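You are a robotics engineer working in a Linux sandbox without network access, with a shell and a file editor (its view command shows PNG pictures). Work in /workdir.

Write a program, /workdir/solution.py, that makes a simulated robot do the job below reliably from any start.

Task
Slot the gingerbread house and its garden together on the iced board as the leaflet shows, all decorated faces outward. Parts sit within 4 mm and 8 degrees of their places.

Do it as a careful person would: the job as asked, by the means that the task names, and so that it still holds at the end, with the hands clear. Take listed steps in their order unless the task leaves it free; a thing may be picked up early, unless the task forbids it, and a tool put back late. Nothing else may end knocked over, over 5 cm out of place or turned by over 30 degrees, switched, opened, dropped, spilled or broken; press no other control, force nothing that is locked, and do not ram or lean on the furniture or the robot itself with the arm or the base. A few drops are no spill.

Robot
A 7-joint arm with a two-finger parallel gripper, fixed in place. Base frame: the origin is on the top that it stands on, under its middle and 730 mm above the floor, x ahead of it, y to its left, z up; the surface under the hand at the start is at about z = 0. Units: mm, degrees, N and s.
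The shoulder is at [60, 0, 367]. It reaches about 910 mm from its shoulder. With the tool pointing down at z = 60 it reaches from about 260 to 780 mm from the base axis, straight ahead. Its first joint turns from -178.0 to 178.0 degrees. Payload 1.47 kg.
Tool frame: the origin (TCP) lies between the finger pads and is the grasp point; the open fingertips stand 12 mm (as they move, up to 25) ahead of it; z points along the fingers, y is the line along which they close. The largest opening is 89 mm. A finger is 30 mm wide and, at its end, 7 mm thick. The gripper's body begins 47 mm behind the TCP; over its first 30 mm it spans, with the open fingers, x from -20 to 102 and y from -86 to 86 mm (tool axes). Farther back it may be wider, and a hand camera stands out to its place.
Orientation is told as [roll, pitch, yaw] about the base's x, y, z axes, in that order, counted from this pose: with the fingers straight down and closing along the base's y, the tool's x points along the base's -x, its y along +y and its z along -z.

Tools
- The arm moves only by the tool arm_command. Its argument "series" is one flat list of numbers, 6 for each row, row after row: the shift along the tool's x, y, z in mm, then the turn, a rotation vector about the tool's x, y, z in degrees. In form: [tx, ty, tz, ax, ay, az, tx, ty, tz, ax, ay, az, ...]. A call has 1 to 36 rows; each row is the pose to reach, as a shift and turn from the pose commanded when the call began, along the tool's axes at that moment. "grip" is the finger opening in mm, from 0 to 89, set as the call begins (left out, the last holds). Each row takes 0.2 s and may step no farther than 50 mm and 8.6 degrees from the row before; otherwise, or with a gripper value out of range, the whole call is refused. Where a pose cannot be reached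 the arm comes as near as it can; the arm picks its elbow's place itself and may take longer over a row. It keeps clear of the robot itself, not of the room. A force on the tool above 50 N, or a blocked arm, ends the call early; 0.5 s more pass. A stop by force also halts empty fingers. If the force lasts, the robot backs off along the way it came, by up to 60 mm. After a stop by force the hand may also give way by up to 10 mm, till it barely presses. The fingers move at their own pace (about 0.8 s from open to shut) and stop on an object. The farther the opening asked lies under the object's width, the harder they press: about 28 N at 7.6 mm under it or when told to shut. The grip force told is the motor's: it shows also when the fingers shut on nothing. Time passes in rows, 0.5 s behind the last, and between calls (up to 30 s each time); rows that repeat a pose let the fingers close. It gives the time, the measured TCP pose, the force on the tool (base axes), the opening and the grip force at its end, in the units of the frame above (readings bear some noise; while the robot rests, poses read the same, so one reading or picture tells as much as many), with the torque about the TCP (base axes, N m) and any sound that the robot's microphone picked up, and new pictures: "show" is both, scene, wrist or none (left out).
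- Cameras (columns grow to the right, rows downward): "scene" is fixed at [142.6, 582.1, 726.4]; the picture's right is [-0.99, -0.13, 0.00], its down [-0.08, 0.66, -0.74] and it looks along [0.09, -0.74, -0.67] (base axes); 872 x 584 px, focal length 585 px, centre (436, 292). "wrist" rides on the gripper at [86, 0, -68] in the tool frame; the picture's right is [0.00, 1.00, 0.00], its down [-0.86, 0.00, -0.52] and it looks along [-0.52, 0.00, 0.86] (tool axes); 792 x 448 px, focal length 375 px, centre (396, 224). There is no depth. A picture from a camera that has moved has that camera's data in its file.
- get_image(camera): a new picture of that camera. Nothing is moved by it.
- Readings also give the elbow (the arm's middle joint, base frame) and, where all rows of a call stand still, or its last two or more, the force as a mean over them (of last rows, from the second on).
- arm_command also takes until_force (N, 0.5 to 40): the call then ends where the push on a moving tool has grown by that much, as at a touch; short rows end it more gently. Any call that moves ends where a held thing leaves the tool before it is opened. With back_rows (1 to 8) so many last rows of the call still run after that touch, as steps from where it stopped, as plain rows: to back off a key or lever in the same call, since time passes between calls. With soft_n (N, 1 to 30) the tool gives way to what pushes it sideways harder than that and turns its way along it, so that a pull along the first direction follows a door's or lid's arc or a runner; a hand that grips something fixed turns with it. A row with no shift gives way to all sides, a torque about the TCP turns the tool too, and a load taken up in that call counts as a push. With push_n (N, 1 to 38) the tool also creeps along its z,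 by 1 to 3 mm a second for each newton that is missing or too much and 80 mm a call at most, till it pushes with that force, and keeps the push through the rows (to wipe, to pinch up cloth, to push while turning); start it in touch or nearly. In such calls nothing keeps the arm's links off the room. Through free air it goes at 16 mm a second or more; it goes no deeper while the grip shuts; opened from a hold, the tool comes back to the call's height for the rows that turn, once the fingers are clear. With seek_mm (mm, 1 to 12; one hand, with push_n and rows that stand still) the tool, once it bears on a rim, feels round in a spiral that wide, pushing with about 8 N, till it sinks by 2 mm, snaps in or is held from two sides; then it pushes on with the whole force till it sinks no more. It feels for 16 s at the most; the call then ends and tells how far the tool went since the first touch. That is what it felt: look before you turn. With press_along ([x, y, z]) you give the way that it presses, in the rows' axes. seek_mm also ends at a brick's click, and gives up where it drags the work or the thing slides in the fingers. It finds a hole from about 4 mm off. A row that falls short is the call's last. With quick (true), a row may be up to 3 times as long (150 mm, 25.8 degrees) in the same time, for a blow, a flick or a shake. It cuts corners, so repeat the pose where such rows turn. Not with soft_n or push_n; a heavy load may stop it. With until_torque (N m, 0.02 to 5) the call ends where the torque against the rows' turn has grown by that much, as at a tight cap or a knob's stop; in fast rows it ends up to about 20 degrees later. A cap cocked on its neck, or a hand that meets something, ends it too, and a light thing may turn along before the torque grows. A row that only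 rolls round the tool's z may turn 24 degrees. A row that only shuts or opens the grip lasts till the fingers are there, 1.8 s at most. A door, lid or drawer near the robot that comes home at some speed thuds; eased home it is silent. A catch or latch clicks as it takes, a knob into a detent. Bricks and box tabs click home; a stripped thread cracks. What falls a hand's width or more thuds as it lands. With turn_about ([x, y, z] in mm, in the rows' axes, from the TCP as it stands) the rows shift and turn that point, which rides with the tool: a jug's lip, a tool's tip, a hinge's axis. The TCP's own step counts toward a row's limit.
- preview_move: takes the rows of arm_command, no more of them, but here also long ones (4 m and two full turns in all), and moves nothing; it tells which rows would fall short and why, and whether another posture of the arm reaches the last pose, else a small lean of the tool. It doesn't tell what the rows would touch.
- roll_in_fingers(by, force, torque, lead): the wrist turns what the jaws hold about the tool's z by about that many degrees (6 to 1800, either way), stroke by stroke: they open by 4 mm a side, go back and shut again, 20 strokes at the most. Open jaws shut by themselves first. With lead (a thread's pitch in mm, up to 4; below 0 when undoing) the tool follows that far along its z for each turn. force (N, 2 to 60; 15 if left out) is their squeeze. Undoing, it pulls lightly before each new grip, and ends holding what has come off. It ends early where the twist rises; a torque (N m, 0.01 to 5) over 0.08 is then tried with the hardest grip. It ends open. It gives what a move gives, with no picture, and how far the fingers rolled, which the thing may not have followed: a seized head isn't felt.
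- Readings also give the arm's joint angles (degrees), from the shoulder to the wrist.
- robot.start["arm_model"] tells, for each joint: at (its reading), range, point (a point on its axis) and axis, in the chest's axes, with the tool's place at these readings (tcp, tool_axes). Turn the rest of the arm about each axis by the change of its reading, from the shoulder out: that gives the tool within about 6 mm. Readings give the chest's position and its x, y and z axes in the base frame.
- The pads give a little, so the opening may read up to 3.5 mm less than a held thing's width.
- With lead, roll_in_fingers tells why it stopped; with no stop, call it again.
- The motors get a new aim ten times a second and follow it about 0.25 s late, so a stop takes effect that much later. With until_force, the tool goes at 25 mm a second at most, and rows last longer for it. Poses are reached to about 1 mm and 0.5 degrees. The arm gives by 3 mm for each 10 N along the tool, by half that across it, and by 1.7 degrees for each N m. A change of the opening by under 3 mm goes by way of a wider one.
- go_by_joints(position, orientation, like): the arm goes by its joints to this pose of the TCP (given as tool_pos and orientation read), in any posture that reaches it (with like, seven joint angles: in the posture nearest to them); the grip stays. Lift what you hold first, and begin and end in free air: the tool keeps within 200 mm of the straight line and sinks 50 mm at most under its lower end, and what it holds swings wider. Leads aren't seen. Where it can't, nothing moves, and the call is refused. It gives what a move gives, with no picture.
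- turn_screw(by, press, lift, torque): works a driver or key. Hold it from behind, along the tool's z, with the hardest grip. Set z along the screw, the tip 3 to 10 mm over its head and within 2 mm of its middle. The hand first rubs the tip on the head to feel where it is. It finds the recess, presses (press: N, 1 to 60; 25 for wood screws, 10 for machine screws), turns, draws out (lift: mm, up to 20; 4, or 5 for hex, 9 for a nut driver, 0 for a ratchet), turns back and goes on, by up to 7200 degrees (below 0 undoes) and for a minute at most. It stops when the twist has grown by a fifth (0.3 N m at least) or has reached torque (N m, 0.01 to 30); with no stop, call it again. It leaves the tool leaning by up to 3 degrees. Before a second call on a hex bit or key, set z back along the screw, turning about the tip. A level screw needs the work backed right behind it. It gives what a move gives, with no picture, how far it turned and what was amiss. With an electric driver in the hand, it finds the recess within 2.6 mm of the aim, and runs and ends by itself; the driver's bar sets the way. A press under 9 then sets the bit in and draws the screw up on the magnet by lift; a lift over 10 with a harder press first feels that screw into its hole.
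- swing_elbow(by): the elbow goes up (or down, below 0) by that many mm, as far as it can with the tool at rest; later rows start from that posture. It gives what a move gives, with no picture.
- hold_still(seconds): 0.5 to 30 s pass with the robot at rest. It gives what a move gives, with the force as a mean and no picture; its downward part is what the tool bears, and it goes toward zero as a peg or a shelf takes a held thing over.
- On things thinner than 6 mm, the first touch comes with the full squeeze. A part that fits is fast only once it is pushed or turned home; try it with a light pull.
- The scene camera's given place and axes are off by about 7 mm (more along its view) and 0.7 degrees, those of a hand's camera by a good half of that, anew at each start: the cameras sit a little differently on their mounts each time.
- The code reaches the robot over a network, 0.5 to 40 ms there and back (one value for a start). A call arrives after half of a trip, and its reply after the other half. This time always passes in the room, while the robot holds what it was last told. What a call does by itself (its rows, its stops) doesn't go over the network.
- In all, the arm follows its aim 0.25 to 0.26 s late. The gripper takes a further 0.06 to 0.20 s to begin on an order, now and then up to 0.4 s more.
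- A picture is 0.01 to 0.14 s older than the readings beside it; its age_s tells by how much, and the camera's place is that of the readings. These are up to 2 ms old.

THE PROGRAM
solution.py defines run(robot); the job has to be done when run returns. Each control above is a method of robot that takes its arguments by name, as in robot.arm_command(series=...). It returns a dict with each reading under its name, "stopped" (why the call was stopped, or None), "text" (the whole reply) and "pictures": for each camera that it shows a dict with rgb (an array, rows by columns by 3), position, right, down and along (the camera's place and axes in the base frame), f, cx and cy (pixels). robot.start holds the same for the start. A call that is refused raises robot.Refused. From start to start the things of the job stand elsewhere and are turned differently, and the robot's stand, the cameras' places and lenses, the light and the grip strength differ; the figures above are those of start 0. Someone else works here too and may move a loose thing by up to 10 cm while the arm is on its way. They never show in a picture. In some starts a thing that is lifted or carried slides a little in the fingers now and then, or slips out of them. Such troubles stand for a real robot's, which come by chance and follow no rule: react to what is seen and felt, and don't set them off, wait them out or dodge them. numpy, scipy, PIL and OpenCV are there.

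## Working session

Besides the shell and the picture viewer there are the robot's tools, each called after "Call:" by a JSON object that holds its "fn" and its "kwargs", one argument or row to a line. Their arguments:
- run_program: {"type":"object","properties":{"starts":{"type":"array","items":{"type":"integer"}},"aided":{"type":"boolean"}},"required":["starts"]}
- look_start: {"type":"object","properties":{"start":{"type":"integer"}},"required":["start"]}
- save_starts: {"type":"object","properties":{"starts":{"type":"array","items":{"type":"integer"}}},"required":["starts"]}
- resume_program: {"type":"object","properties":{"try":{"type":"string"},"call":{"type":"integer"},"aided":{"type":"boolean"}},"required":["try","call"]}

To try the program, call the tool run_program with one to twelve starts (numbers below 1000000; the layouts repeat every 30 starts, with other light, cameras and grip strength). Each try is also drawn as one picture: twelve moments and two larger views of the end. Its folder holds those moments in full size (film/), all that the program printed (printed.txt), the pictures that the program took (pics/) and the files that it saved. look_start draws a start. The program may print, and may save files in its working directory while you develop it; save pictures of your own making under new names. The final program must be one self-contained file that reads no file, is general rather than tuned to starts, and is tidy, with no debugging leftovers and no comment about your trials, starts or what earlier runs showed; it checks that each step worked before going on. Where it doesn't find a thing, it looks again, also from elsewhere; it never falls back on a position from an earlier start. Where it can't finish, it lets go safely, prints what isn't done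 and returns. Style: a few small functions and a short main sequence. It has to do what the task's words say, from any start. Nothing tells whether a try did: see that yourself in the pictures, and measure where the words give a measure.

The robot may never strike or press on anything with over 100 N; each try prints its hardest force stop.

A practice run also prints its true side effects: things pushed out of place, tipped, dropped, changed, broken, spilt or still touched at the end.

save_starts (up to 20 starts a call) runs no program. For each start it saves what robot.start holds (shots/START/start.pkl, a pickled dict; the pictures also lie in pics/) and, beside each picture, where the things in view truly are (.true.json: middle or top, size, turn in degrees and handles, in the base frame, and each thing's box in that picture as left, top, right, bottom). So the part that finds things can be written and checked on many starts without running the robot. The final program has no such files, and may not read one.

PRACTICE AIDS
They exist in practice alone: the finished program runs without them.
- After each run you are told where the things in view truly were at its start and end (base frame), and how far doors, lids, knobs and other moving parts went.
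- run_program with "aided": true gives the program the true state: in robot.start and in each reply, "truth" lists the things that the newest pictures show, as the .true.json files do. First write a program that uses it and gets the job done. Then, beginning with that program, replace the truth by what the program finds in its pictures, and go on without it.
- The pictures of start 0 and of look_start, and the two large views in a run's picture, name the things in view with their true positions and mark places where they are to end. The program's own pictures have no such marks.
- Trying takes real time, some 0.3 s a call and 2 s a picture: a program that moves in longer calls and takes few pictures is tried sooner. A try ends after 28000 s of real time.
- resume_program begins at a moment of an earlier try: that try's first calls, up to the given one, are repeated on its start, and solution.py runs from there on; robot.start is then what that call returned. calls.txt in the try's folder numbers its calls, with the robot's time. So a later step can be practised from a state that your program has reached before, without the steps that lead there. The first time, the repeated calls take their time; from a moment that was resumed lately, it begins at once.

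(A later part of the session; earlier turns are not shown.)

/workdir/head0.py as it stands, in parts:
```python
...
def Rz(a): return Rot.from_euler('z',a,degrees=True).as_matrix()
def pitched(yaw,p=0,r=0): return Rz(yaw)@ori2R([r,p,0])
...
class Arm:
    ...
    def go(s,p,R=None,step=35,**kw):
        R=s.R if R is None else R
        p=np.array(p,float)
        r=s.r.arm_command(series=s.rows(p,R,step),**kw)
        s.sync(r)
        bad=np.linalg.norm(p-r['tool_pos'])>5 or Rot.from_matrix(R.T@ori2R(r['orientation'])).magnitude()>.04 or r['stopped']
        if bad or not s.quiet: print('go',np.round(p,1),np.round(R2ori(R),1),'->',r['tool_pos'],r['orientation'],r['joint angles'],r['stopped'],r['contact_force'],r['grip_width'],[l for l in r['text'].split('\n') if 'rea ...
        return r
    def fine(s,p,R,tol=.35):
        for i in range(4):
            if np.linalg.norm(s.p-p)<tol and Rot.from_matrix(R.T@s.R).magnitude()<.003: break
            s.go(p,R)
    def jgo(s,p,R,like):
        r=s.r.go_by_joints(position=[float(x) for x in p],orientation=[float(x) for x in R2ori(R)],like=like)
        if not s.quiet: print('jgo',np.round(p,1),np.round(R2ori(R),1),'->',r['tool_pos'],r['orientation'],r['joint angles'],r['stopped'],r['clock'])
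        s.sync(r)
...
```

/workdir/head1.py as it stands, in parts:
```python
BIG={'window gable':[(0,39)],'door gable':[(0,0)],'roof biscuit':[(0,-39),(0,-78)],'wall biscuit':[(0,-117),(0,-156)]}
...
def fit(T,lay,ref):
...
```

```bash
cd /workdir && ls && ls runs && cat lib0.py kin.py head0.py head1.py && cat solution.py | tail -60
```

```text
head0.py
head1.py
kin.py
lib0.py
pics
runs
shots
solution.py
start0
t1.py
t2.py
t3.py
v
003_start0
004_start0
005_start0
006_start0
007_start0
007_start7
007_start9
008_start17
009_start17
010_start13
010_start17
import numpy as np, cv2
from scipy.spatial.transform import Rotation as Rot
R0=np.diag([-1.,1.,-1.])
def ori2R(o): return Rot.from_euler('xyz',o,degrees=True).as_matrix()@R0
def R2ori(R): return Rot.from_matrix(R@R0.T).as_euler('xyz',degrees=True)
def ray(c,u,v):
    return np.array(c['along'])+np.array(c['right'])*(u-c['cx'])/c['f']+np.array(c['down'])*(v-c['cy'])/c['f']
def hit(c,u,v,z=0):
    d=ray(c,u,v);p=np.array(c['position']);return p+d*(z-p[2])/d[2]
def proj(c,P):
    d=np.asarray(P,float)-np.array(c['position']);z=d@np.array(c['along'])
    return np.stack([c['cx']+c['f']*(d@np.array(c['right']))/z,c['cy']+c['f']*(d@np.array(c['down']))/z],-1)
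import numpy as np, pickle
from scipy.spatial.transform import Rotation as Rot
from lib0 import *
def rotm(a,t):
    K=np.array([[0,-a[2],a[1]],[a[2],0,-a[0]],[-a[1],a[0],0]]);return np.eye(3)+np.sin(t)*K+(1-np.cos(t))*K@K
class Kin:
    def __init__(s,start):
        m=start['arm_model'];s.at=np.array(m['at']);s.lim=np.array(m['range']);c=np.array(start['chest position'])
        s.pt=np.array(m['point'])+c;s.ax=np.array(m['axis']);s.ax/=np.linalg.norm(s.ax,axis=1)[:,None];s.tcp=np.array(m['tcp'])+c;s.R=np.array(m['tool_axes']).T
    def fk(s,q):
        R=np.eye(3);t=np.zeros(3);P=[];A=[]
        for i in range(7):
            P.append(R@s.pt[i]+t);A.append(R@s.ax[i])
            r=rotm(s.ax[i],np.radians(q[i]-s.at[i]));t=t+R@(s.pt[i]-r@s.pt[i]);R=R@r
        return R@s.tcp+t,R@s.R,np.array(P),np.array(A)
    def ik(s,p,R,q0,n=100):
        q=np.array(q0,float)
        for _ in range(n):
            pp,RR,P,A=s.fk(q);e=np.r_[p-pp,200*Rot.from_matrix(R@RR.T).as_rotvec()]
            if np.linalg.norm(e)<.05: break
            J=np.vstack([np.cross(A,pp-P).T,200*A.T]);dq=np.degrees(J.T@np.linalg.solve(J@J.T+100*np.eye(6),e))
            q=np.clip(q+dq*min(1,15/abs(dq).max()),s.lim[:,0]+1,s.lim[:,1]-1)
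        return q,np.linalg.norm(e)
if __name__=='__main__':
    k=Kin(pickle.load(open('shots/0/start.pkl','rb')))
    np.set_printoptions(precision=1,suppress=True,linewidth=150)
    for q in ([0,0,0,0,0,0,0],[0,0,0,90,0,0,0],[0,0,0,181,0,0,0],[2.4,-77.3,-92.1,180.8,-93.0,67.5,3.4],[95.0,-17.4,-42.7,117.1,-12.1,76.1,146.7]):
        p,R,P,A=k.fk(q);print(q,p,R2ori(R),'elbow',P[3],'wrist',P[4])
    for r in (115,150,250,400,500):
      for z in (80,200,320):
        q,e=k.ik(np.array([60+r,0,z]),ori2R([0,0,90]),[-30,-20,30,150,-160,-30,-90]);print(r,z,q,round(e,2),k.fk(q)[2][3:5].ravel())
import numpy as np, cv2, pickle
from scipy.spatial.transform import Rotation as Rot
R0=np.diag([-1.,1.,-1.])
def ori2R(o): return Rot.from_euler('xyz',o,degrees=True).as_matrix()@R0
def R2ori(R): return Rot.from_matrix(R@R0.T).as_euler('xyz',degrees=True)
def Rz(a): return Rot.from_euler('z',a,degrees=True).as_matrix()
def pitched(yaw,p=0,r=0): return Rz(yaw)@ori2R([r,p,0])
CAM=np.array([86.,0,-68])
class Arm:
    def __init__(s,robot):
        s.r=robot; s.sync(robot.start); s.log=[]; s.quiet=True
    def sync(s,r):
        s.last=r; s.p=np.array(r['tool_pos']); s.R=ori2R(r['orientation'])
    def rows(s,p,R,step=35):
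        t=s.R.T@(p-s.p); rv=Rot.from_matrix(s.R.T@R).as_rotvec(degrees=True)
        n=int(min(36,max(1,np.ceil(np.linalg.norm(t)/step),np.ceil(np.linalg.norm(rv)/7))))
        return [float(x) for i in range(n) for x in np.r_[t,rv]*(i+1)/n]
    def go(s,p,R=None,step=35,**kw):
        R=s.R if R is None else R
        p=np.array(p,float)
        r=s.r.arm_command(series=s.rows(p,R,step),**kw)
        s.sync(r)
        bad=np.linalg.norm(p-r['tool_pos'])>5 or Rot.from_matrix(R.T@ori2R(r['orientation'])).magnitude()>.04 or r['stopped']
        if bad or not s.quiet: print('go',np.round(p,1),np.round(R2ori(R),1),'->',r['tool_pos'],r['orientation'],r['joint angles'],r['stopped'],r['contact_force'],r['grip_width'],[l for l in r['text'].split('\n') if 'reach' in l])
        return r
    def fine(s,p,R,tol=.35):
        for i in range(4):
            if np.linalg.norm(s.p-p)<tol and Rot.from_matrix(R.T@s.R).magnitude()<.003: break
            s.go(p,R)
    def jgo(s,p,R,like):
        r=s.r.go_by_joints(position=[float(x) for x in p],orientation=[float(x) for x in R2ori(R)],like=like)
        if not s.quiet: print('jgo',np.round(p,1),np.round(R2ori(R),1),'->',r['tool_pos'],r['orientation'],r['joint angles'],r['stopped'],r['clock'])
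        s.sync(r)
    def preview(s,p,R=None):
        R=s.R if R is None else R
        return s.r.preview_move(series=s.rows(np.array(p,float),R))
    def snap(s,cam='wrist',tag=None):
        r=dict(s.r.get_image(camera=cam)); r['tool_pos']=s.last['tool_pos']; r['orientation']=s.last['orientation']; r['grip']=s.last['grip_width']; r['tag']=tag; s.log.append(r); return r
    def camto(s,target,dist,R):
        along=R@np.array([-.5165,0,.8563])
        s.go(np.array(target)-dist*along-R@CAM,R)
BIG={'window gable':[(0,39)],'door gable':[(0,0)],'roof biscuit':[(0,-39),(0,-78)],'wall biscuit':[(0,-117),(0,-156)]}
SMALL={'ridge biscuit':[(0,0)],'pointed tree biscuit':[(-85,-48),(0,-48)],'forked tree biscuit':[(85,-48),(85,-96)],'gingerbread man':[(-85,-96)],'snowman biscuit':[(0,-96)],'fence biscuit':[(0,-144),(-85,-144)],'chimney biscuit':[(85,-144)]}
def fit(T,lay,ref):
    r=[t for t in T if t['name']==ref][0]; o=np.array(r['centre'][:2]); yaw=r['yaw']
    A=[];B=[]
    for t in T:
        if t['name'] in lay:
            l=Rz(-yaw)[:2,:2]@(np.array(t['centre'][:2])-o)
            A.append(min(lay[t['name']],key=lambda q:np.hypot(*(l-q))));B.append(t['centre'][:2])
    A=np.array(A,float);B=np.array(B);a=A-A.mean(0);b=B-B.mean(0)
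    yaw=np.degrees(np.arctan2((a[:,0]*b[:,1]-a[:,1]*b[:,0]).sum(),(a*b).sum()))
    return np.r_[B.mean(0)-Rz(yaw)[:2,:2]@A.mean(0),0],yaw
        s.last=r; s.p=np.array(r['tool_pos']); s.R=ori2R(r['orientation'])
    def rows(s,p,R,step=35):
        t=s.R.T@(p-s.p); rv=Rot.from_matrix(s.R.T@R).as_rotvec(degrees=True)
        n=int(min(36,max(1,np.ceil(np.linalg.norm(t)/step),np.ceil(np.linalg.norm(rv)/7))))
        return [float(x) for i in range(n) for x in np.r_[t,rv]*(i+1)/n]
    def go(s,p,R=None,step=35,**kw):
        R=s.R if R is None else R
        p=np.array(p,float)
        r=s.r.arm_command(series=s.rows(p,R,step),**kw)
        s.sync(r)
        bad=np.linalg.norm(p-r['tool_pos'])>5 or Rot.from_matrix(R.T@ori2R(r['orientation'])).magnitude()>.04 or r['stopped']
        if bad or not s.quiet: print('go',np.round(p,1),np.round(R2ori(R),1),'->',r['tool_pos'],r['orientation'],r['joint angles'],r['stopped'],r['contact_force'],r['grip_width'],[l for l in r['text'].split('\n') if 'reach' in l])
        return r
    def fine(s,p,R,tol=.35):
        for i in range(4):
            if np.linalg.norm(s.p-p)<tol and Rot.from_matrix(R.T@s.R).magnitude()<.003: break
            s.go(p,R)
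    def jgo(s,p,R,like):
        r=s.r.go_by_joints(position=[float(x) for x in p],orientation=[float(x) for x in R2ori(R)],like=like)
        if not s.quiet: print('jgo',np.round(p,1),np.round(R2ori(R),1),'->',r['tool_pos'],r['orientation'],r['joint angles'],r['stopped'],r['clock'])
        s.sync(r)
    def preview(s,p,R=None):
        R=s.R if R is None else R
        return s.r.preview_move(series=s.rows(np.array(p,float),R))
    def snap(s,cam='wrist',tag=None):
        r=dict(s.r.get_image(camera=cam)); r['tool_pos']=s.last['tool_pos']; r['orientation']=s.last['orientation']; r['grip']=s.last['grip_width']; r['tag']=tag; s.log.append(r); return r
    def camto(s,target,dist,R):
        along=R@np.array([-.5165,0,.8563])
        s.go(np.array(target)-dist*along-R@CAM,R)
BIG={'window gable':[(0,39)],'door gable':[(0,0)],'roof biscuit':[(0,-39),(0,-78)],'wall biscuit':[(0,-117),(0,-156)]}
SMALL={'ridge biscuit':[(0,0)],'pointed tree biscuit':[(-85,-48),(0,-48)],'forked tree biscuit':[(85,-48),(85,-96)],'gingerbread man':[(-85,-96)],'snowman biscuit':[(0,-96)],'fence biscuit':[(0,-144),(-85,-144)],'chimney biscuit':[(85,-144)]}
def fit(T,lay,ref):
    r=[t for t in T if t['name']==ref][0]; o=np.array(r['centre'][:2]); yaw=r['yaw']
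    A=[];B=[]
    for t in T:
        if t['name'] in lay:
            l=Rz(-yaw)[:2,:2]@(np.array(t['centre'][:2])-o)
            A.append(min(lay[t['name']],key=lambda q:np.hypot(*(l-q))));B.append(t['centre'][:2])
    A=np.array(A,float);B=np.array(B);a=A-A.mean(0);b=B-B.mean(0)
    yaw=np.degrees(np.arctan2((a[:,0]*b[:,1]-a[:,1]*b[:,0]).sum(),(a*b).sum()))
    return np.r_[B.mean(0)-Rz(yaw)[:2,:2]@A.mean(0),0],yaw
def run(robot):
    a=Arm(robot); T=robot.start['truth']
    big=fit(T,BIG,'door gable')
    a.jgo([520,250,300],pitched(225),[30,0,0,120,0,60,-15])
    print('shut',robot.arm_command(series=[0.]*18,grip=0)['grip_force'])
    for name,rack,lay,k,dx,top,depth in [('wall biscuit',big,BIG,1,0,78,18),('roof biscuit',big,BIG,1,0,106,20)]:
        o,yaw=rack; x,y=lay[name][k]
        p=o+Rz(yaw)@[x+dx,y,top-depth+25]
        az=np.degrees(np.arctan2(p[1],p[0]-60))
        ty=min((yaw,yaw+180),key=lambda v:abs((v-az)%360-180)); R=pitched(ty)
        a.go(p*[1,1,0]+[0,0,170],R,grip=18); a.go(p+[0,0,25],R,step=20); a.fine(p+[0,0,25],R,.8); a.go(p,R,step=10); a.fine(p,R,.8)
        for ask in (7,6.5,6,5.5,5,4.5):
            out=[]
            for pre in (11.5,11.5,18,18):
                r0=robot.arm_command(series=[0.]*6,grip=pre)
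                r=robot.arm_command(series=[0.]*6,grip=ask)
                out.append('%.1f>%.1f %.1fN%s'%(r0['grip_width'],r['grip_width'],r['grip_force'],' CRASH' if 'crash' in r['text'] else ''))
            print(name,ask,' | '.join(out))
        robot.arm_command(series=[0.]*6,grip=18); a.go(p*[1,1,0]+[0,0,170],R)
```

View /workdir/start0/pics/000_scene.png

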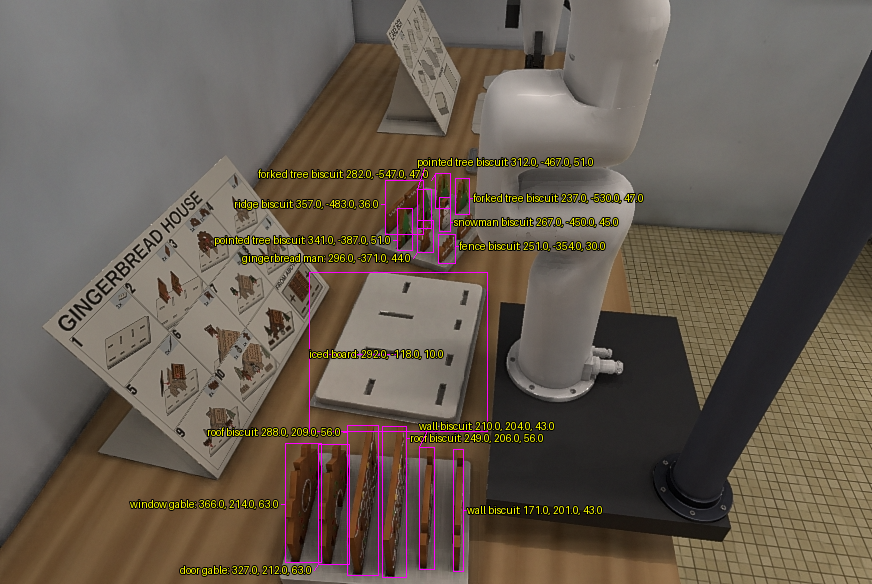

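```bash
cd /workdir && cat runs/010_start13/printed.txt; echo; cat runs/010_start17/printed.txt; echo; head -60 runs/010_start13/calls.txt; ls runs/010_start13
```

```text
shut 19.0
wall biscuit 7 10.7>7.9 4.5N | 11.5>7.9 1.5N | 18.1>8.0 20.4N | 18.1>7.8 3.4N
wall biscuit 6.5 11.6>8.4 5.8N | 11.5>0.1 0.0N CRASH | 18.1>6.2 0.0N | 18.2>6.3 0.0N
wall biscuit 6 12.4>6.1 0.1N | 12.2>6.2 0.0N | 18.1>5.8 0.0N | 17.9>5.8 0.2N
wall biscuit 5.5 10.9>5.7 0.1N | 12.1>5.8 0.0N | 18.0>6.1 0.0N | 17.8>5.9 0.0N
wall biscuit 5 10.6>4.0 0.0N | 11.4>3.9 0.1N | 17.9>4.5 0.0N | 18.4>4.6 0.0N
wall biscuit 4.5 11.4>4.6 0.2N | 11.6>3.5 0.0N | 17.6>5.1 0.0N | 18.2>4.6 0.0N
roof biscuit 7 11.2>8.3 1.4N | 11.0>7.7 4.7N | 17.6>8.1 20.9N | 18.3>8.2 3.1N
roof biscuit 6.5 12.3>8.1 5.6N | 11.8>8.0 5.8N | 17.2>8.0 5.9N | 17.6>7.9 5.9N
roof biscuit 6 11.6>8.0 7.8N | 11.6>8.0 8.6N | 17.7>7.7 6.4N | 17.5>8.1 6.5N
roof biscuit 5.5 11.4>4.9 0.0N CRASH | 11.8>5.6 0.0N | 17.4>5.6 0.0N | 17.7>5.2 0.1N
roof biscuit 5 11.3>4.8 0.0N | 11.5>5.6 0.1N | 18.4>4.9 0.0N | 17.7>5.4 0.0N
roof biscuit 4.5 11.5>5.3 0.1N | 11.3>4.2 0.1N | 18.3>4.9 0.1N | 17.4>3.7 0.0N

shut 18.4
wall biscuit 7 10.9>8.1 0.8N | 10.9>8.1 16.6N | 18.4>8.2 2.3N | 18.2>7.9 16.9N
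wall biscuit 6.5 11.6>7.8 2.1N | 12.1>7.7 1.8N | 17.9>7.9 4.3N | 17.8>7.9 4.4N
wall biscuit 6 11.5>8.1 4.8N | 11.7>8.0 5.0N | 17.5>7.8 4.7N | 17.7>8.4 5.2N
wall biscuit 5.5 11.6>8.2 5.4N | 11.6>7.9 4.9N | 17.6>7.9 4.9N | 17.9>7.7 4.9N
wall biscuit 5 11.6>8.2 17.6N | 11.0>7.6 5.9N | 17.6>8.0 6.2N | 17.4>8.1 6.8N
wall biscuit 4.5 11.5>7.9 18.7N | 11.3>8.0 18.4N | 18.4>8.2 9.0N | 17.3>8.0 18.1N
roof biscuit 7 11.2>8.0 2.9N | 12.1>7.8 17.7N | 17.7>7.9 2.0N | 17.8>7.8 16.9N
roof biscuit 6.5 11.6>7.9 17.4N | 11.8>8.1 3.3N | 18.1>8.1 4.3N | 18.0>8.4 5.0N
roof biscuit 6 11.8>7.9 4.5N | 12.1>8.2 4.7N | 17.7>8.2 4.9N | 18.0>7.6 4.5N
roof biscuit 5.5 12.0>8.1 7.1N | 11.5>8.3 5.4N | 18.1>8.1 4.6N | 17.9>8.2 5.2N
roof biscuit 5 11.8>7.8 17.7N | 11.5>7.8 9.0N | 17.7>8.2 9.1N | 17.5>7.9 9.2N
roof biscuit 4.5 11.6>8.1 17.4N | 11.6>7.9 8.9N | 17.5>7.9 18.8N | 17.6>8.3 8.7N

1 3.4 s go_by_joints
2 5.4 s arm_command
3 7.8 s arm_command
4 9.9 s arm_command
5 10.6 s arm_command
6 11.3 s arm_command
7 12.1 s arm_command
8 12.8 s arm_command
9 13.9 s arm_command
10 14.6 s arm_command
11 15.4 s arm_command
12 16.1 s arm_command
13 16.8 s arm_command
14 17.7 s arm_command
15 18.9 s arm_command
16 20.2 s arm_command
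17 21.1 s arm_command
18 22.2 s arm_command
19 23.1 s arm_command
20 24.3 s arm_command
21 25.6 s arm_command
22 26.8 s arm_command
23 27.7 s arm_command
24 28.9 s arm_command
25 29.9 s arm_command
26 30.8 s arm_command
27 31.7 s arm_command
28 32.6 s arm_command
29 33.6 s arm_command
30 34.5 s arm_command
31 35.4 s arm_command
32 36.5 s arm_command
33 38.0 s arm_command
34 38.9 s arm_command
35 39.8 s arm_command
36 40.9 s arm_command
37 42.0 s arm_command
38 43.0 s arm_command
39 43.9 s arm_command
40 44.8 s arm_command
41 46.2 s arm_command
42 47.4 s arm_command
43 48.3 s arm_command
44 49.2 s arm_command
45 50.1 s arm_command
46 51.0 s arm_command
47 52.0 s arm_command
48 52.9 s arm_command
49 53.8 s arm_command
50 54.9 s arm_command
51 56.1 s arm_command
52 57.0 s arm_command
53 58.1 s arm_command
54 59.2 s arm_command
55 60.1 s arm_command
56 61.1 s arm_command
57 62.4 s arm_command
58 63.5 s arm_command
59 64.4 s arm_command
60 65.4 s arm_command
calls.txt
film
film.png
pics
printed.txt
solution.py
```

```bash
cd /workdir && cat runs/009_start17/printed.txt | cut -c1-260 | head -60; echo; cat runs/008_start17/printed.txt | cut -c1-260 | head -60
```

```text
go [579.3 341.7  85. ] [   0.     0.  -135.2] -> [575.7, 343.1, 88.8] [0.0, -0.1, -135.1] [32.7, 47.0, 1.2, 89.0, -1.2, 44.0, -10.5] None [0.0, -0.8, 0.6] 17.7 []
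wall biscuit 5 grip 7.8 18.2 [0.0, 0.4, -0.1] [ 0.5  0.  -0.5] []
[-0.3, -0.7, 0.4]
go [579.8 341.7  83.5] [   0.     0.  -135.1] -> [580.9, 342.1, 84.6] [0.1, -0.1, -135.2] [32.0, 48.2, 1.7, 87.7, -1.9, 44.2, -10.3] stopped in row 6: the force on the tool changed by as much as was asked; the commanded pose now lies on the row's line, as far 
  back [1.1 0.4 0.1] [-0.7, 1.0, 0.5] 7.8 17.9
wall biscuit 4 grip 8.1 18.4 [-0.2, 0.7, -0.3] [-0.6 -0.3 -0.2] []
roof biscuit 4.5 grip 8.1 9.1 [0.4, -0.1, -0.2] [0.1 0.6 0.2] []
[-0.3, -0.5, -0.3]
  back [-1.1 -1.3  0. ] [1.1, 1.7, 0.8] 8.1 8.6
roof biscuit 3 grip 4.0 0.1 [0.3, -0.3, 0.6] [ 0.7 -1.  -0.9] ['heard: crash']
door gable 4 grip 8.2 11.1 [-0.2, -0.8, -0.6] [-1.2  0.   0.3] []
[0.0, -0.2, -0.6]
go [668.1 211.3 102.3] [   0.2   -0.2 -135.2] -> [668.3, 212.1, 103.1] [0.3, 0.0, -135.2] [18.1, 50.0, 1.7, 80.9, -2.0, 49.0, -24.4] stopped in row 6: the force on the tool changed by as much as was asked; the commanded pose now lies on the row's line, as far 
  back [ 0.2  0.8 -0.2] [0.4, -0.4, 0.7] 8.2 11.0
window gable 2 grip 8.3 13.9 [0.5, -0.1, 0.1] [-0.4 -0.  -0.5] ['heard: crash']
ridge biscuit 1 grip 8.9 23.1 [0.8, -0.1, -0.9] [-0.5  0.1 -0.6] ['heard: crash']
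pointed tree biscuit 2 grip 1.7 0.2 [-0.2, 0.2, -0.2] [ 0.4 -0.4 -0.2] []
forked tree biscuit 3 grip 1.8 0.0 [-0.8, -0.5, 0.4] [-0.1  0.8 -0.5] []
fence biscuit 2 grip 44.8 9.7 [1.2, -0.3, 4.4] [-0.4 -1.3 -0.4] []
chimney biscuit 3 grip 43.2 9.0 [-1.2, -0.2, 2.7] [-0.3 -0.1 -0.1] []
[-0.5, -0.2, 0.4]

(array([689.21583348, 230.98488142,   0.        ]), np.float64(-135.207270649626)) (array([ 286.93806765, -291.23902261,    0.        ]), np.float64(-119.37264715540782))
[0.3, 0, 0] [[-0.4, -0.2, 0.1], [-1.3, 0.5, 1.1], [-1.3, 0.4, 1.0], [-0.5, -0.4, 1.2], [0.4, -1.0, 1.1], [0.4, -1.1, 1.0], [0.4, -1.1, 1.1]]
[-0.3, 0, 0] [[-0.8, 0.9, 1.1], [-0.9, 0.9, 0.8], [-0.8, 0.9, 0.8], [-0.8, 0.6, -0.2], [-2.0, 1.6, -0.5], [-1.9, 1.6, -0.6], [-2.3, 1.3, -0.3]]
[0, 0.3, 0] [[-0.1, 0.0, -0.2], [0.5, 0.8, 0.8], [0.4, 0.6, 0.7], [0.4, 0.7, 0.7], [0.0, 1.8, 0.8], [0.4, 1.6, 0.5], [-0.4, 2.0, 0.6]]
[0, 0, -0.3] [[1.0, -0.6, -1.1], [1.0, -0.5, -0.9], [1.0, -0.5, -1.0], [1.0, -0.5, -1.0], [0.9, -0.4, -2.1], [0.9, -0.4, -2.0], [1.0, -0.5, -3.0]]
[0, 0, 0.3] [[0.0, 0.0, 0.1], [-0.3, 0.4, 1.0], [-0.3, 0.3, 0.9], [-0.1, -0.1, 2.0], [-0.1, 0.0, 1.9], [-0.1, -0.1, 1.9], [-0.1, -0.1, 2.8]]
wall biscuit grip 0.1 19.2 [0.4, -0.1, -0.4] [ 0.1 -1.   0.2]
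go [480. 100. 330.] [  0.   0. 180.] -> [485.5, 99.6, 327.3] [-0.3, 0.4, -179.8] [53.6, -8.3, -38.8, 124.0, -5.7, 62.1, 17.5] None [0.4, -0.9, 0.2] 0.1 []
  back [0.0, 0.1, 0.5] [-0.2 -0.2 -3.1] [0.1, -1.1, -0.3] None
go [621.3 273.4 111.1] [-2.000e-01 -1.000e-01 -1.353e+02] -> [621.2, 273.4, 111.1] [0.3, 0.0, -135.3] [45.9, 48.8, -25.6, 87.0, 24.8, 49.8, -32.9] stopped in row 1: the held thing left the tool; the commanded pose is now the measured one [-1.0, 0.1, 0.0] 0.0 [
roof biscuit grip 0.0 19.2 [0.4, 0.3, 0.0] [-0.3 -0.3  0.1]
  back [-0.3, -0.2, 0.3] [-0.3  1.1 -1.9] [-1.0, -0.4, -0.1] None
door gable grip 0.0 18.5 [0.9, 0.0, 0.5] [-0.1  0.1  0.1]
  back [1.3, 0.3, -0.2] [ 0.1 -1.8 -0.9] [-0.1, -0.1, 0.3] None
go [702.5 189.2 250. ] [   0.     0.  -135.2] -> [698.4, 186.3, 248.6] [-0.3, -0.1, -135.0] [37.3, 49.6, -36.8, 64.8, 28.5, 74.3, -42.0] None [-0.6, 0.0, 0.4] 19.9 []
window gable grip 7.9 22.6 [2.0, -1.0, 1.2] [ 1.2 -0.9  0.8]
go [480. 100. 330.] [  0.   0. 180.] -> [484.6, 102.1, 327.1] [0.1, 0.0, -179.9] [73.8, -11.4, -57.0, 123.4, -10.9, 63.4, 22.1] None [-0.3, -0.2, -0.8] 7.9 []
go [702.5 189.2 250. ] [   0.     0.  -135.2] -> [701.3, 187.2, 254.8] [0.2, -0.1, -135.2] [37.9, 50.4, -38.6, 63.2, 29.6, 75.5, -42.0] None [0.8, 0.4, -1.0] 7.9 []
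go [703.7 188.3 102.8] [ 5.00e-01 -1.00e-01 -1.36e+02] -> [704.0, 189.5, 122.7] [0.6, -0.5, -136.4] [37.7, 60.2, -35.0, 68.1, 33.6, 61.7, -42.7] stopped in row 3: the force on the tool changed by as much as was asked; the commanded pose now lies on the row's l
  back [-0.7, 0.2, -0.4] [ 0.3  1.2 18.9] [0.1, 0.0, 0.1] stopped in row 3: the force on the tool changed by as much as was asked; the commanded pose now lies on the row's line, as far along as the tool got
ridge biscuit grip 8.1 22.8 [0.7, -0.2, -0.5] [-0.7  1.4 -0.1]
go [ 274.5 -310.8   71.9] [ 0.3 -0.1 60.7] -> [273.7, -312.7, 81.1] [0.3, -0.1, 60.7] [-6.0, 23.8, -42.9, 144.5, 43.0, 23.8, 32.4] stopped in row 7: the force on the tool changed by as much as was asked; the commanded pose now lies on the row's line, as far al
  back [-0.4, 0.8, -0.3] [-0.8 -1.9  8.2] [0.7, -0.6, -0.8] stopped in row 7: the force on the tool changed by as much as was asked; the commanded pose now lies on the row's line, as far along as the tool got
pointed tree biscuit grip 8.1 22.8 [-0.3, -0.1, -0.7] [-0.6 -0.1  0.2]
go [ 237.2 -280.9   78.2] [ 0.1  0.2 60.3] -> [236.9, -280.5, 79.1] [0.1, 0.2, 60.4] [-4.3, 17.8, -44.4, 153.9, 43.2, 17.9, 30.5] stopped in row 8: the force on the tool changed by as much as was asked; the commanded pose now lies on the row's line, as far alo
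  back [0.0, 0.4, 0.4] [-0.3  0.4 -0.1] [-0.3, -0.3, 0.2] stopped in row 8: the force on the tool changed by as much as was asked; the commanded pose now lies on the row's line, as far along as the tool got
forked tree biscuit grip 8.1 22.6 [-0.4, -0.2, -0.2] [-0.5 -0.1  0.2]
go [ 195.1 -355.8   74.2] [ 0.   0.  60.5] -> [195.2, -356.3, 75.5] [0.2, -0.2, 60.7] [-19.1, 26.0, -43.0, 143.4, 46.7, 24.4, 16.0] stopped in row 8: the force on the tool changed by as much as was asked; the commanded pose now lies on the row's line, as far a
  back [-0.6, 0.4, -0.6] [ 0.1 -0.5  0.3] [-0.6, -0.2, 0.1] stopped in row 8: the force on the tool changed by as much as was asked; the commanded pose now lies on the row's line, as far along as the tool got
gingerbread man grip 8.1 22.5 [-0.2, 0.2, 0.4] [-0.6 -0.7  0.1]
go [ 237.  -183.9   76.1] [-0.  -0.1 60.2] -> [236.8, -184.9, 77.9] [0.0, 0.2, 60.2] [41.4, 19.6, -69.4, 165.2, 67.7, 19.6, 26.4] stopped in row 8: the force on the tool changed by as much as was asked; the commanded pose now lies on the row's line, as far alo
  back [0.2, -0.3, -1.3] [-0.2 -1.   0.8] [0.0, 0.1, 1.2] stopped in row 8: the force on the tool changed by as much as was asked; the commanded pose now lies on the row's line, as far along as the tool got
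snowman biscuit grip 7.9 22.6 [0.0, -0.2, 0.1] [-0.8  0.3 -0.3]
go [ 195.9 -257.2  300. ] [ 0.   0.  60.6] -> [198.6, -259.3, 296.2] [0.2, 0.3, 60.8] [-16.9, -44.1, -39.4, 150.9, -28.7, 68.7, 83.1] None [0.2, 0.1, -0.3] 7.9 []
go [ 195.1 -256.9   96.7] [ 0.1  0.  61. ] -> [200.7, -253.2, 96.1] [-0.2, -0.4, 60.8] [8.4, 4.1, -65.1, 164.9, 17.3, 14.0, 45.8] None [0.4, 0.5, 0.1] 7.9 []
go [ 195.1 -256.9   73.7] [ 0.1  0.  61. ] -> [196.2, -257.4, 75.0] [-0.1, 0.1, 60.7] [-10.5, 12.2, -40.9, 161.9, 42.5, 11.6, 26.6] stopped in row 8: the force on the tool changed by as much as was asked; the commanded pose now lies on the row's line, as far a
  back [0.2, 0.1, -0.3] [ 1.1 -0.5  0.3] [0.0, 0.2, 0.3] stopped in row 8: the force on the tool changed by as much as was asked; the commanded pose now lies on the row's line, as far along as the tool got
fence biscuit grip 8.1 23.1 [-0.5, 0.2, 0.3] [ 0.6  0.5 -0.1]
go [653.7 429.  417.5] [-34.4   0.  144. ] -> [649.3, 431.3, 419.7] [-34.2, 0.1, 144.2] [53.9, 30.9, -28.6, 75.7, 35.8, 48.1, 51.1] None [0.0, -0.4, 0.9] 8.1 []
go [ 154.2 -234.1   58.9] [ 0.4  0.  60.4] -> [153.5, -234.7, 59.9] [0.3, -0.1, 60.2] [41.6, -20.0, -128.8, 163.2, -75.4, 16.1, 105.7] stopped in row 8: the force on the tool changed by as much as was asked; the commanded pose now lies on the row's line, as fa
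  back [0.5, 0.9, 0.8] [-0.7 -0.6  0. ] [-0.8, -0.2, 0.5] stopped in row 8: the force on the tool changed by as much as was asked; the commanded pose now lies on the row's line, as far along as the tool got
chimney biscuit grip 8.4 22.6 [0.4, -0.3, 0.7] [-1.7 -0.4  0.3]
  back [-0.2, -0.2, -1.0] [-0.2 -0.3  0.6] [2.2, -0.7, -0.1] None
```

```bash
cd /workdir && python3 - <<'E'
import re
for s in (17,13):
    t=[float(l.split()[1]) for l in open(f'runs/010_start{s}/calls.txt')]
    L=[l for l in open(f'runs/010_start{s}/printed.txt') if 'biscuit' in l]
    print(s,len(t))
    import numpy as np
    d=np.diff([0]+t)
    print(np.round(d,1).tolist())
E
```

```text
17 121
[3.3, 1.9, 1.6, 1.5, 0.7, 0.7, 0.7, 0.8, 1.1, 0.7, 0.7, 0.7, 0.7, 1.1, 1.2, 1.3, 1.2, 0.9, 0.9, 0.9, 1.1, 0.9, 0.9, 1.2, 1.4, 1.0, 1.1, 0.9, 1.1, 1.2, 0.9, 1.2, 1.0, 0.9, 0.9, 0.9, 0.9, 1.2, 0.9, 1.2, 1.6, 1.5, 0.9, 1.1, 0.9, 1.2, 0.9, 0.9, 1.5, 0.9, 1.5, 1.1, 1.6, 1.3, 0.9, 0.9, 0.9, 1.1, 1.7, 0.9, 0.9, 1.1, 1.1, 1.3, 0.9, 0.7, 1.1, 0.7, 0.7, 0.8, 0.7, 0.9, 0.9, 1.2, 0.9, 1.1, 1.1, 1.0, 0.9, 1.2, 0.9, 1.2, 1.1, 1.1, 0.9, 0.9, 1.0, 1.2, 0.9, 1.2, 0.9, 0.9, 1.1, 1.1, 1.1, 1.3, 1.4, 1.2, 0.9, 0.9, 1.1, 0.9, 1.1, 1.2, 0.9, 1.3, 1.4, 0.9, 1.6, 1.4, 1.7, 1.2, 1.0, 1.2, 1.5, 1.1, 1.2, 1.1, 1.6, 0.9, 1.0]
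13 124
[3.4, 2.0, 2.4, 2.1, 0.7, 0.7, 0.8, 0.7, 1.1, 0.7, 0.8, 0.7, 0.7, 0.9, 1.2, 1.3, 0.9, 1.1, 0.9, 1.2, 1.3, 1.2, 0.9, 1.2, 1.0, 0.9, 0.9, 0.9, 1.0, 0.9, 0.9, 1.1, 1.5, 0.9, 0.9, 1.1, 1.1, 1.0, 0.9, 0.9, 1.4, 1.2, 0.9, 0.9, 0.9, 0.9, 1.0, 0.9, 0.9, 1.1, 1.2, 0.9, 1.1, 1.1, 0.9, 1.0, 1.3, 1.1, 0.9, 1.0, 0.9, 1.1, 1.3, 1.1, 0.9, 0.9, 0.7, 0.7, 0.8, 1.1, 0.7, 0.7, 0.8, 0.7, 1.1, 0.9, 1.3, 1.2, 1.3, 1.7, 0.9, 1.0, 1.2, 1.6, 1.2, 1.0, 0.9, 0.9, 1.1, 0.9, 1.3, 1.5, 1.2, 1.6, 1.2, 0.9, 1.1, 0.9, 1.3, 1.2, 1.0, 0.9, 1.1, 1.1, 1.0, 1.1, 0.9, 0.9, 1.0, 0.9, 0.9, 1.1, 1.1, 1.0, 0.9, 0.9, 0.9, 1.0, 0.9, 0.9, 1.1, 1.0, 1.1, 0.9]
```

```bash
cd /workdir && cat head0.py head1.py > solution.py && cat >> solution.py <<'E'
def run(robot):
    a=Arm(robot); T=robot.start['truth']
    big=fit(T,BIG,'door gable')
    a.jgo([520,250,300],pitched(225),[30,0,0,120,0,60,-15])
    print('shut',robot.arm_command(series=[0.]*18,grip=0)['grip_force'])
    rng=np.random.default_rng(0)
    todo=[(pre,ask,mode) for pre in (14,28) for ask in (7,6.4,5.8,5.2) for mode in ('one','multi','move') for _ in range(4)]
    rng.shuffle(todo); todo=[(float(p),float(k),str(m)) for p,k,m in todo]
    shown=0
    for name,rack,lay,k,dx,top,depth in [('wall biscuit',big,BIG,1,0,78,18),('roof biscuit',big,BIG,1,0,106,20),('door gable',big,BIG,0,0,120,32),('window gable',big,BIG,0,0,120,32),('roof biscuit',big,BIG,0,0,106,20),('wall biscuit',big,BIG,0,0,78,18)]:
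        o,yaw=rack; x,y=lay[name][k]
        p=o+Rz(yaw)@[x+dx,y,top-depth+25]
        az=np.degrees(np.arctan2(p[1],p[0]-60))
        ty=min((yaw,yaw+180),key=lambda v:abs((v-az)%360-180)); R=pitched(ty)
        a.go(p*[1,1,0]+[0,0,170],R,grip=18); a.go(p+[0,0,25],R,step=20); a.fine(p+[0,0,25],R,.8); a.go(p,R,step=10); a.fine(p,R,.8)
        while todo:
            pre,ask,mode=todo.pop()
            r0=robot.arm_command(series=[0.]*6,grip=pre)
            s={'one':[0.]*6,'multi':[0.]*48,'move':[0,0,-.2,0,0,0]*7+[0.]*6}[mode]
            r=robot.arm_command(series=s,grip=ask)
            r2=robot.hold_still(seconds=.5)
            crash='crash' in r['text']+r2['text']
            print('G',name[:4],pre,ask,mode,r0['grip_width'],r['grip_width'],r['grip_force'],round(r['clock']-r0['clock'],2),r2['grip_width'],r2['grip_force'],'CRASH' if crash else '')
            if r['grip_force']>14 and shown<1: shown+=1; print(r['text'])
            if crash or r2['grip_width']<7.2 and r2['grip_force']<.5: break
        robot.arm_command(series=[0.]*6,grip=18); a.go(p*[1,1,0]+[0,0,170],R)
        if not todo: break
E
```

```text
(no output)
```

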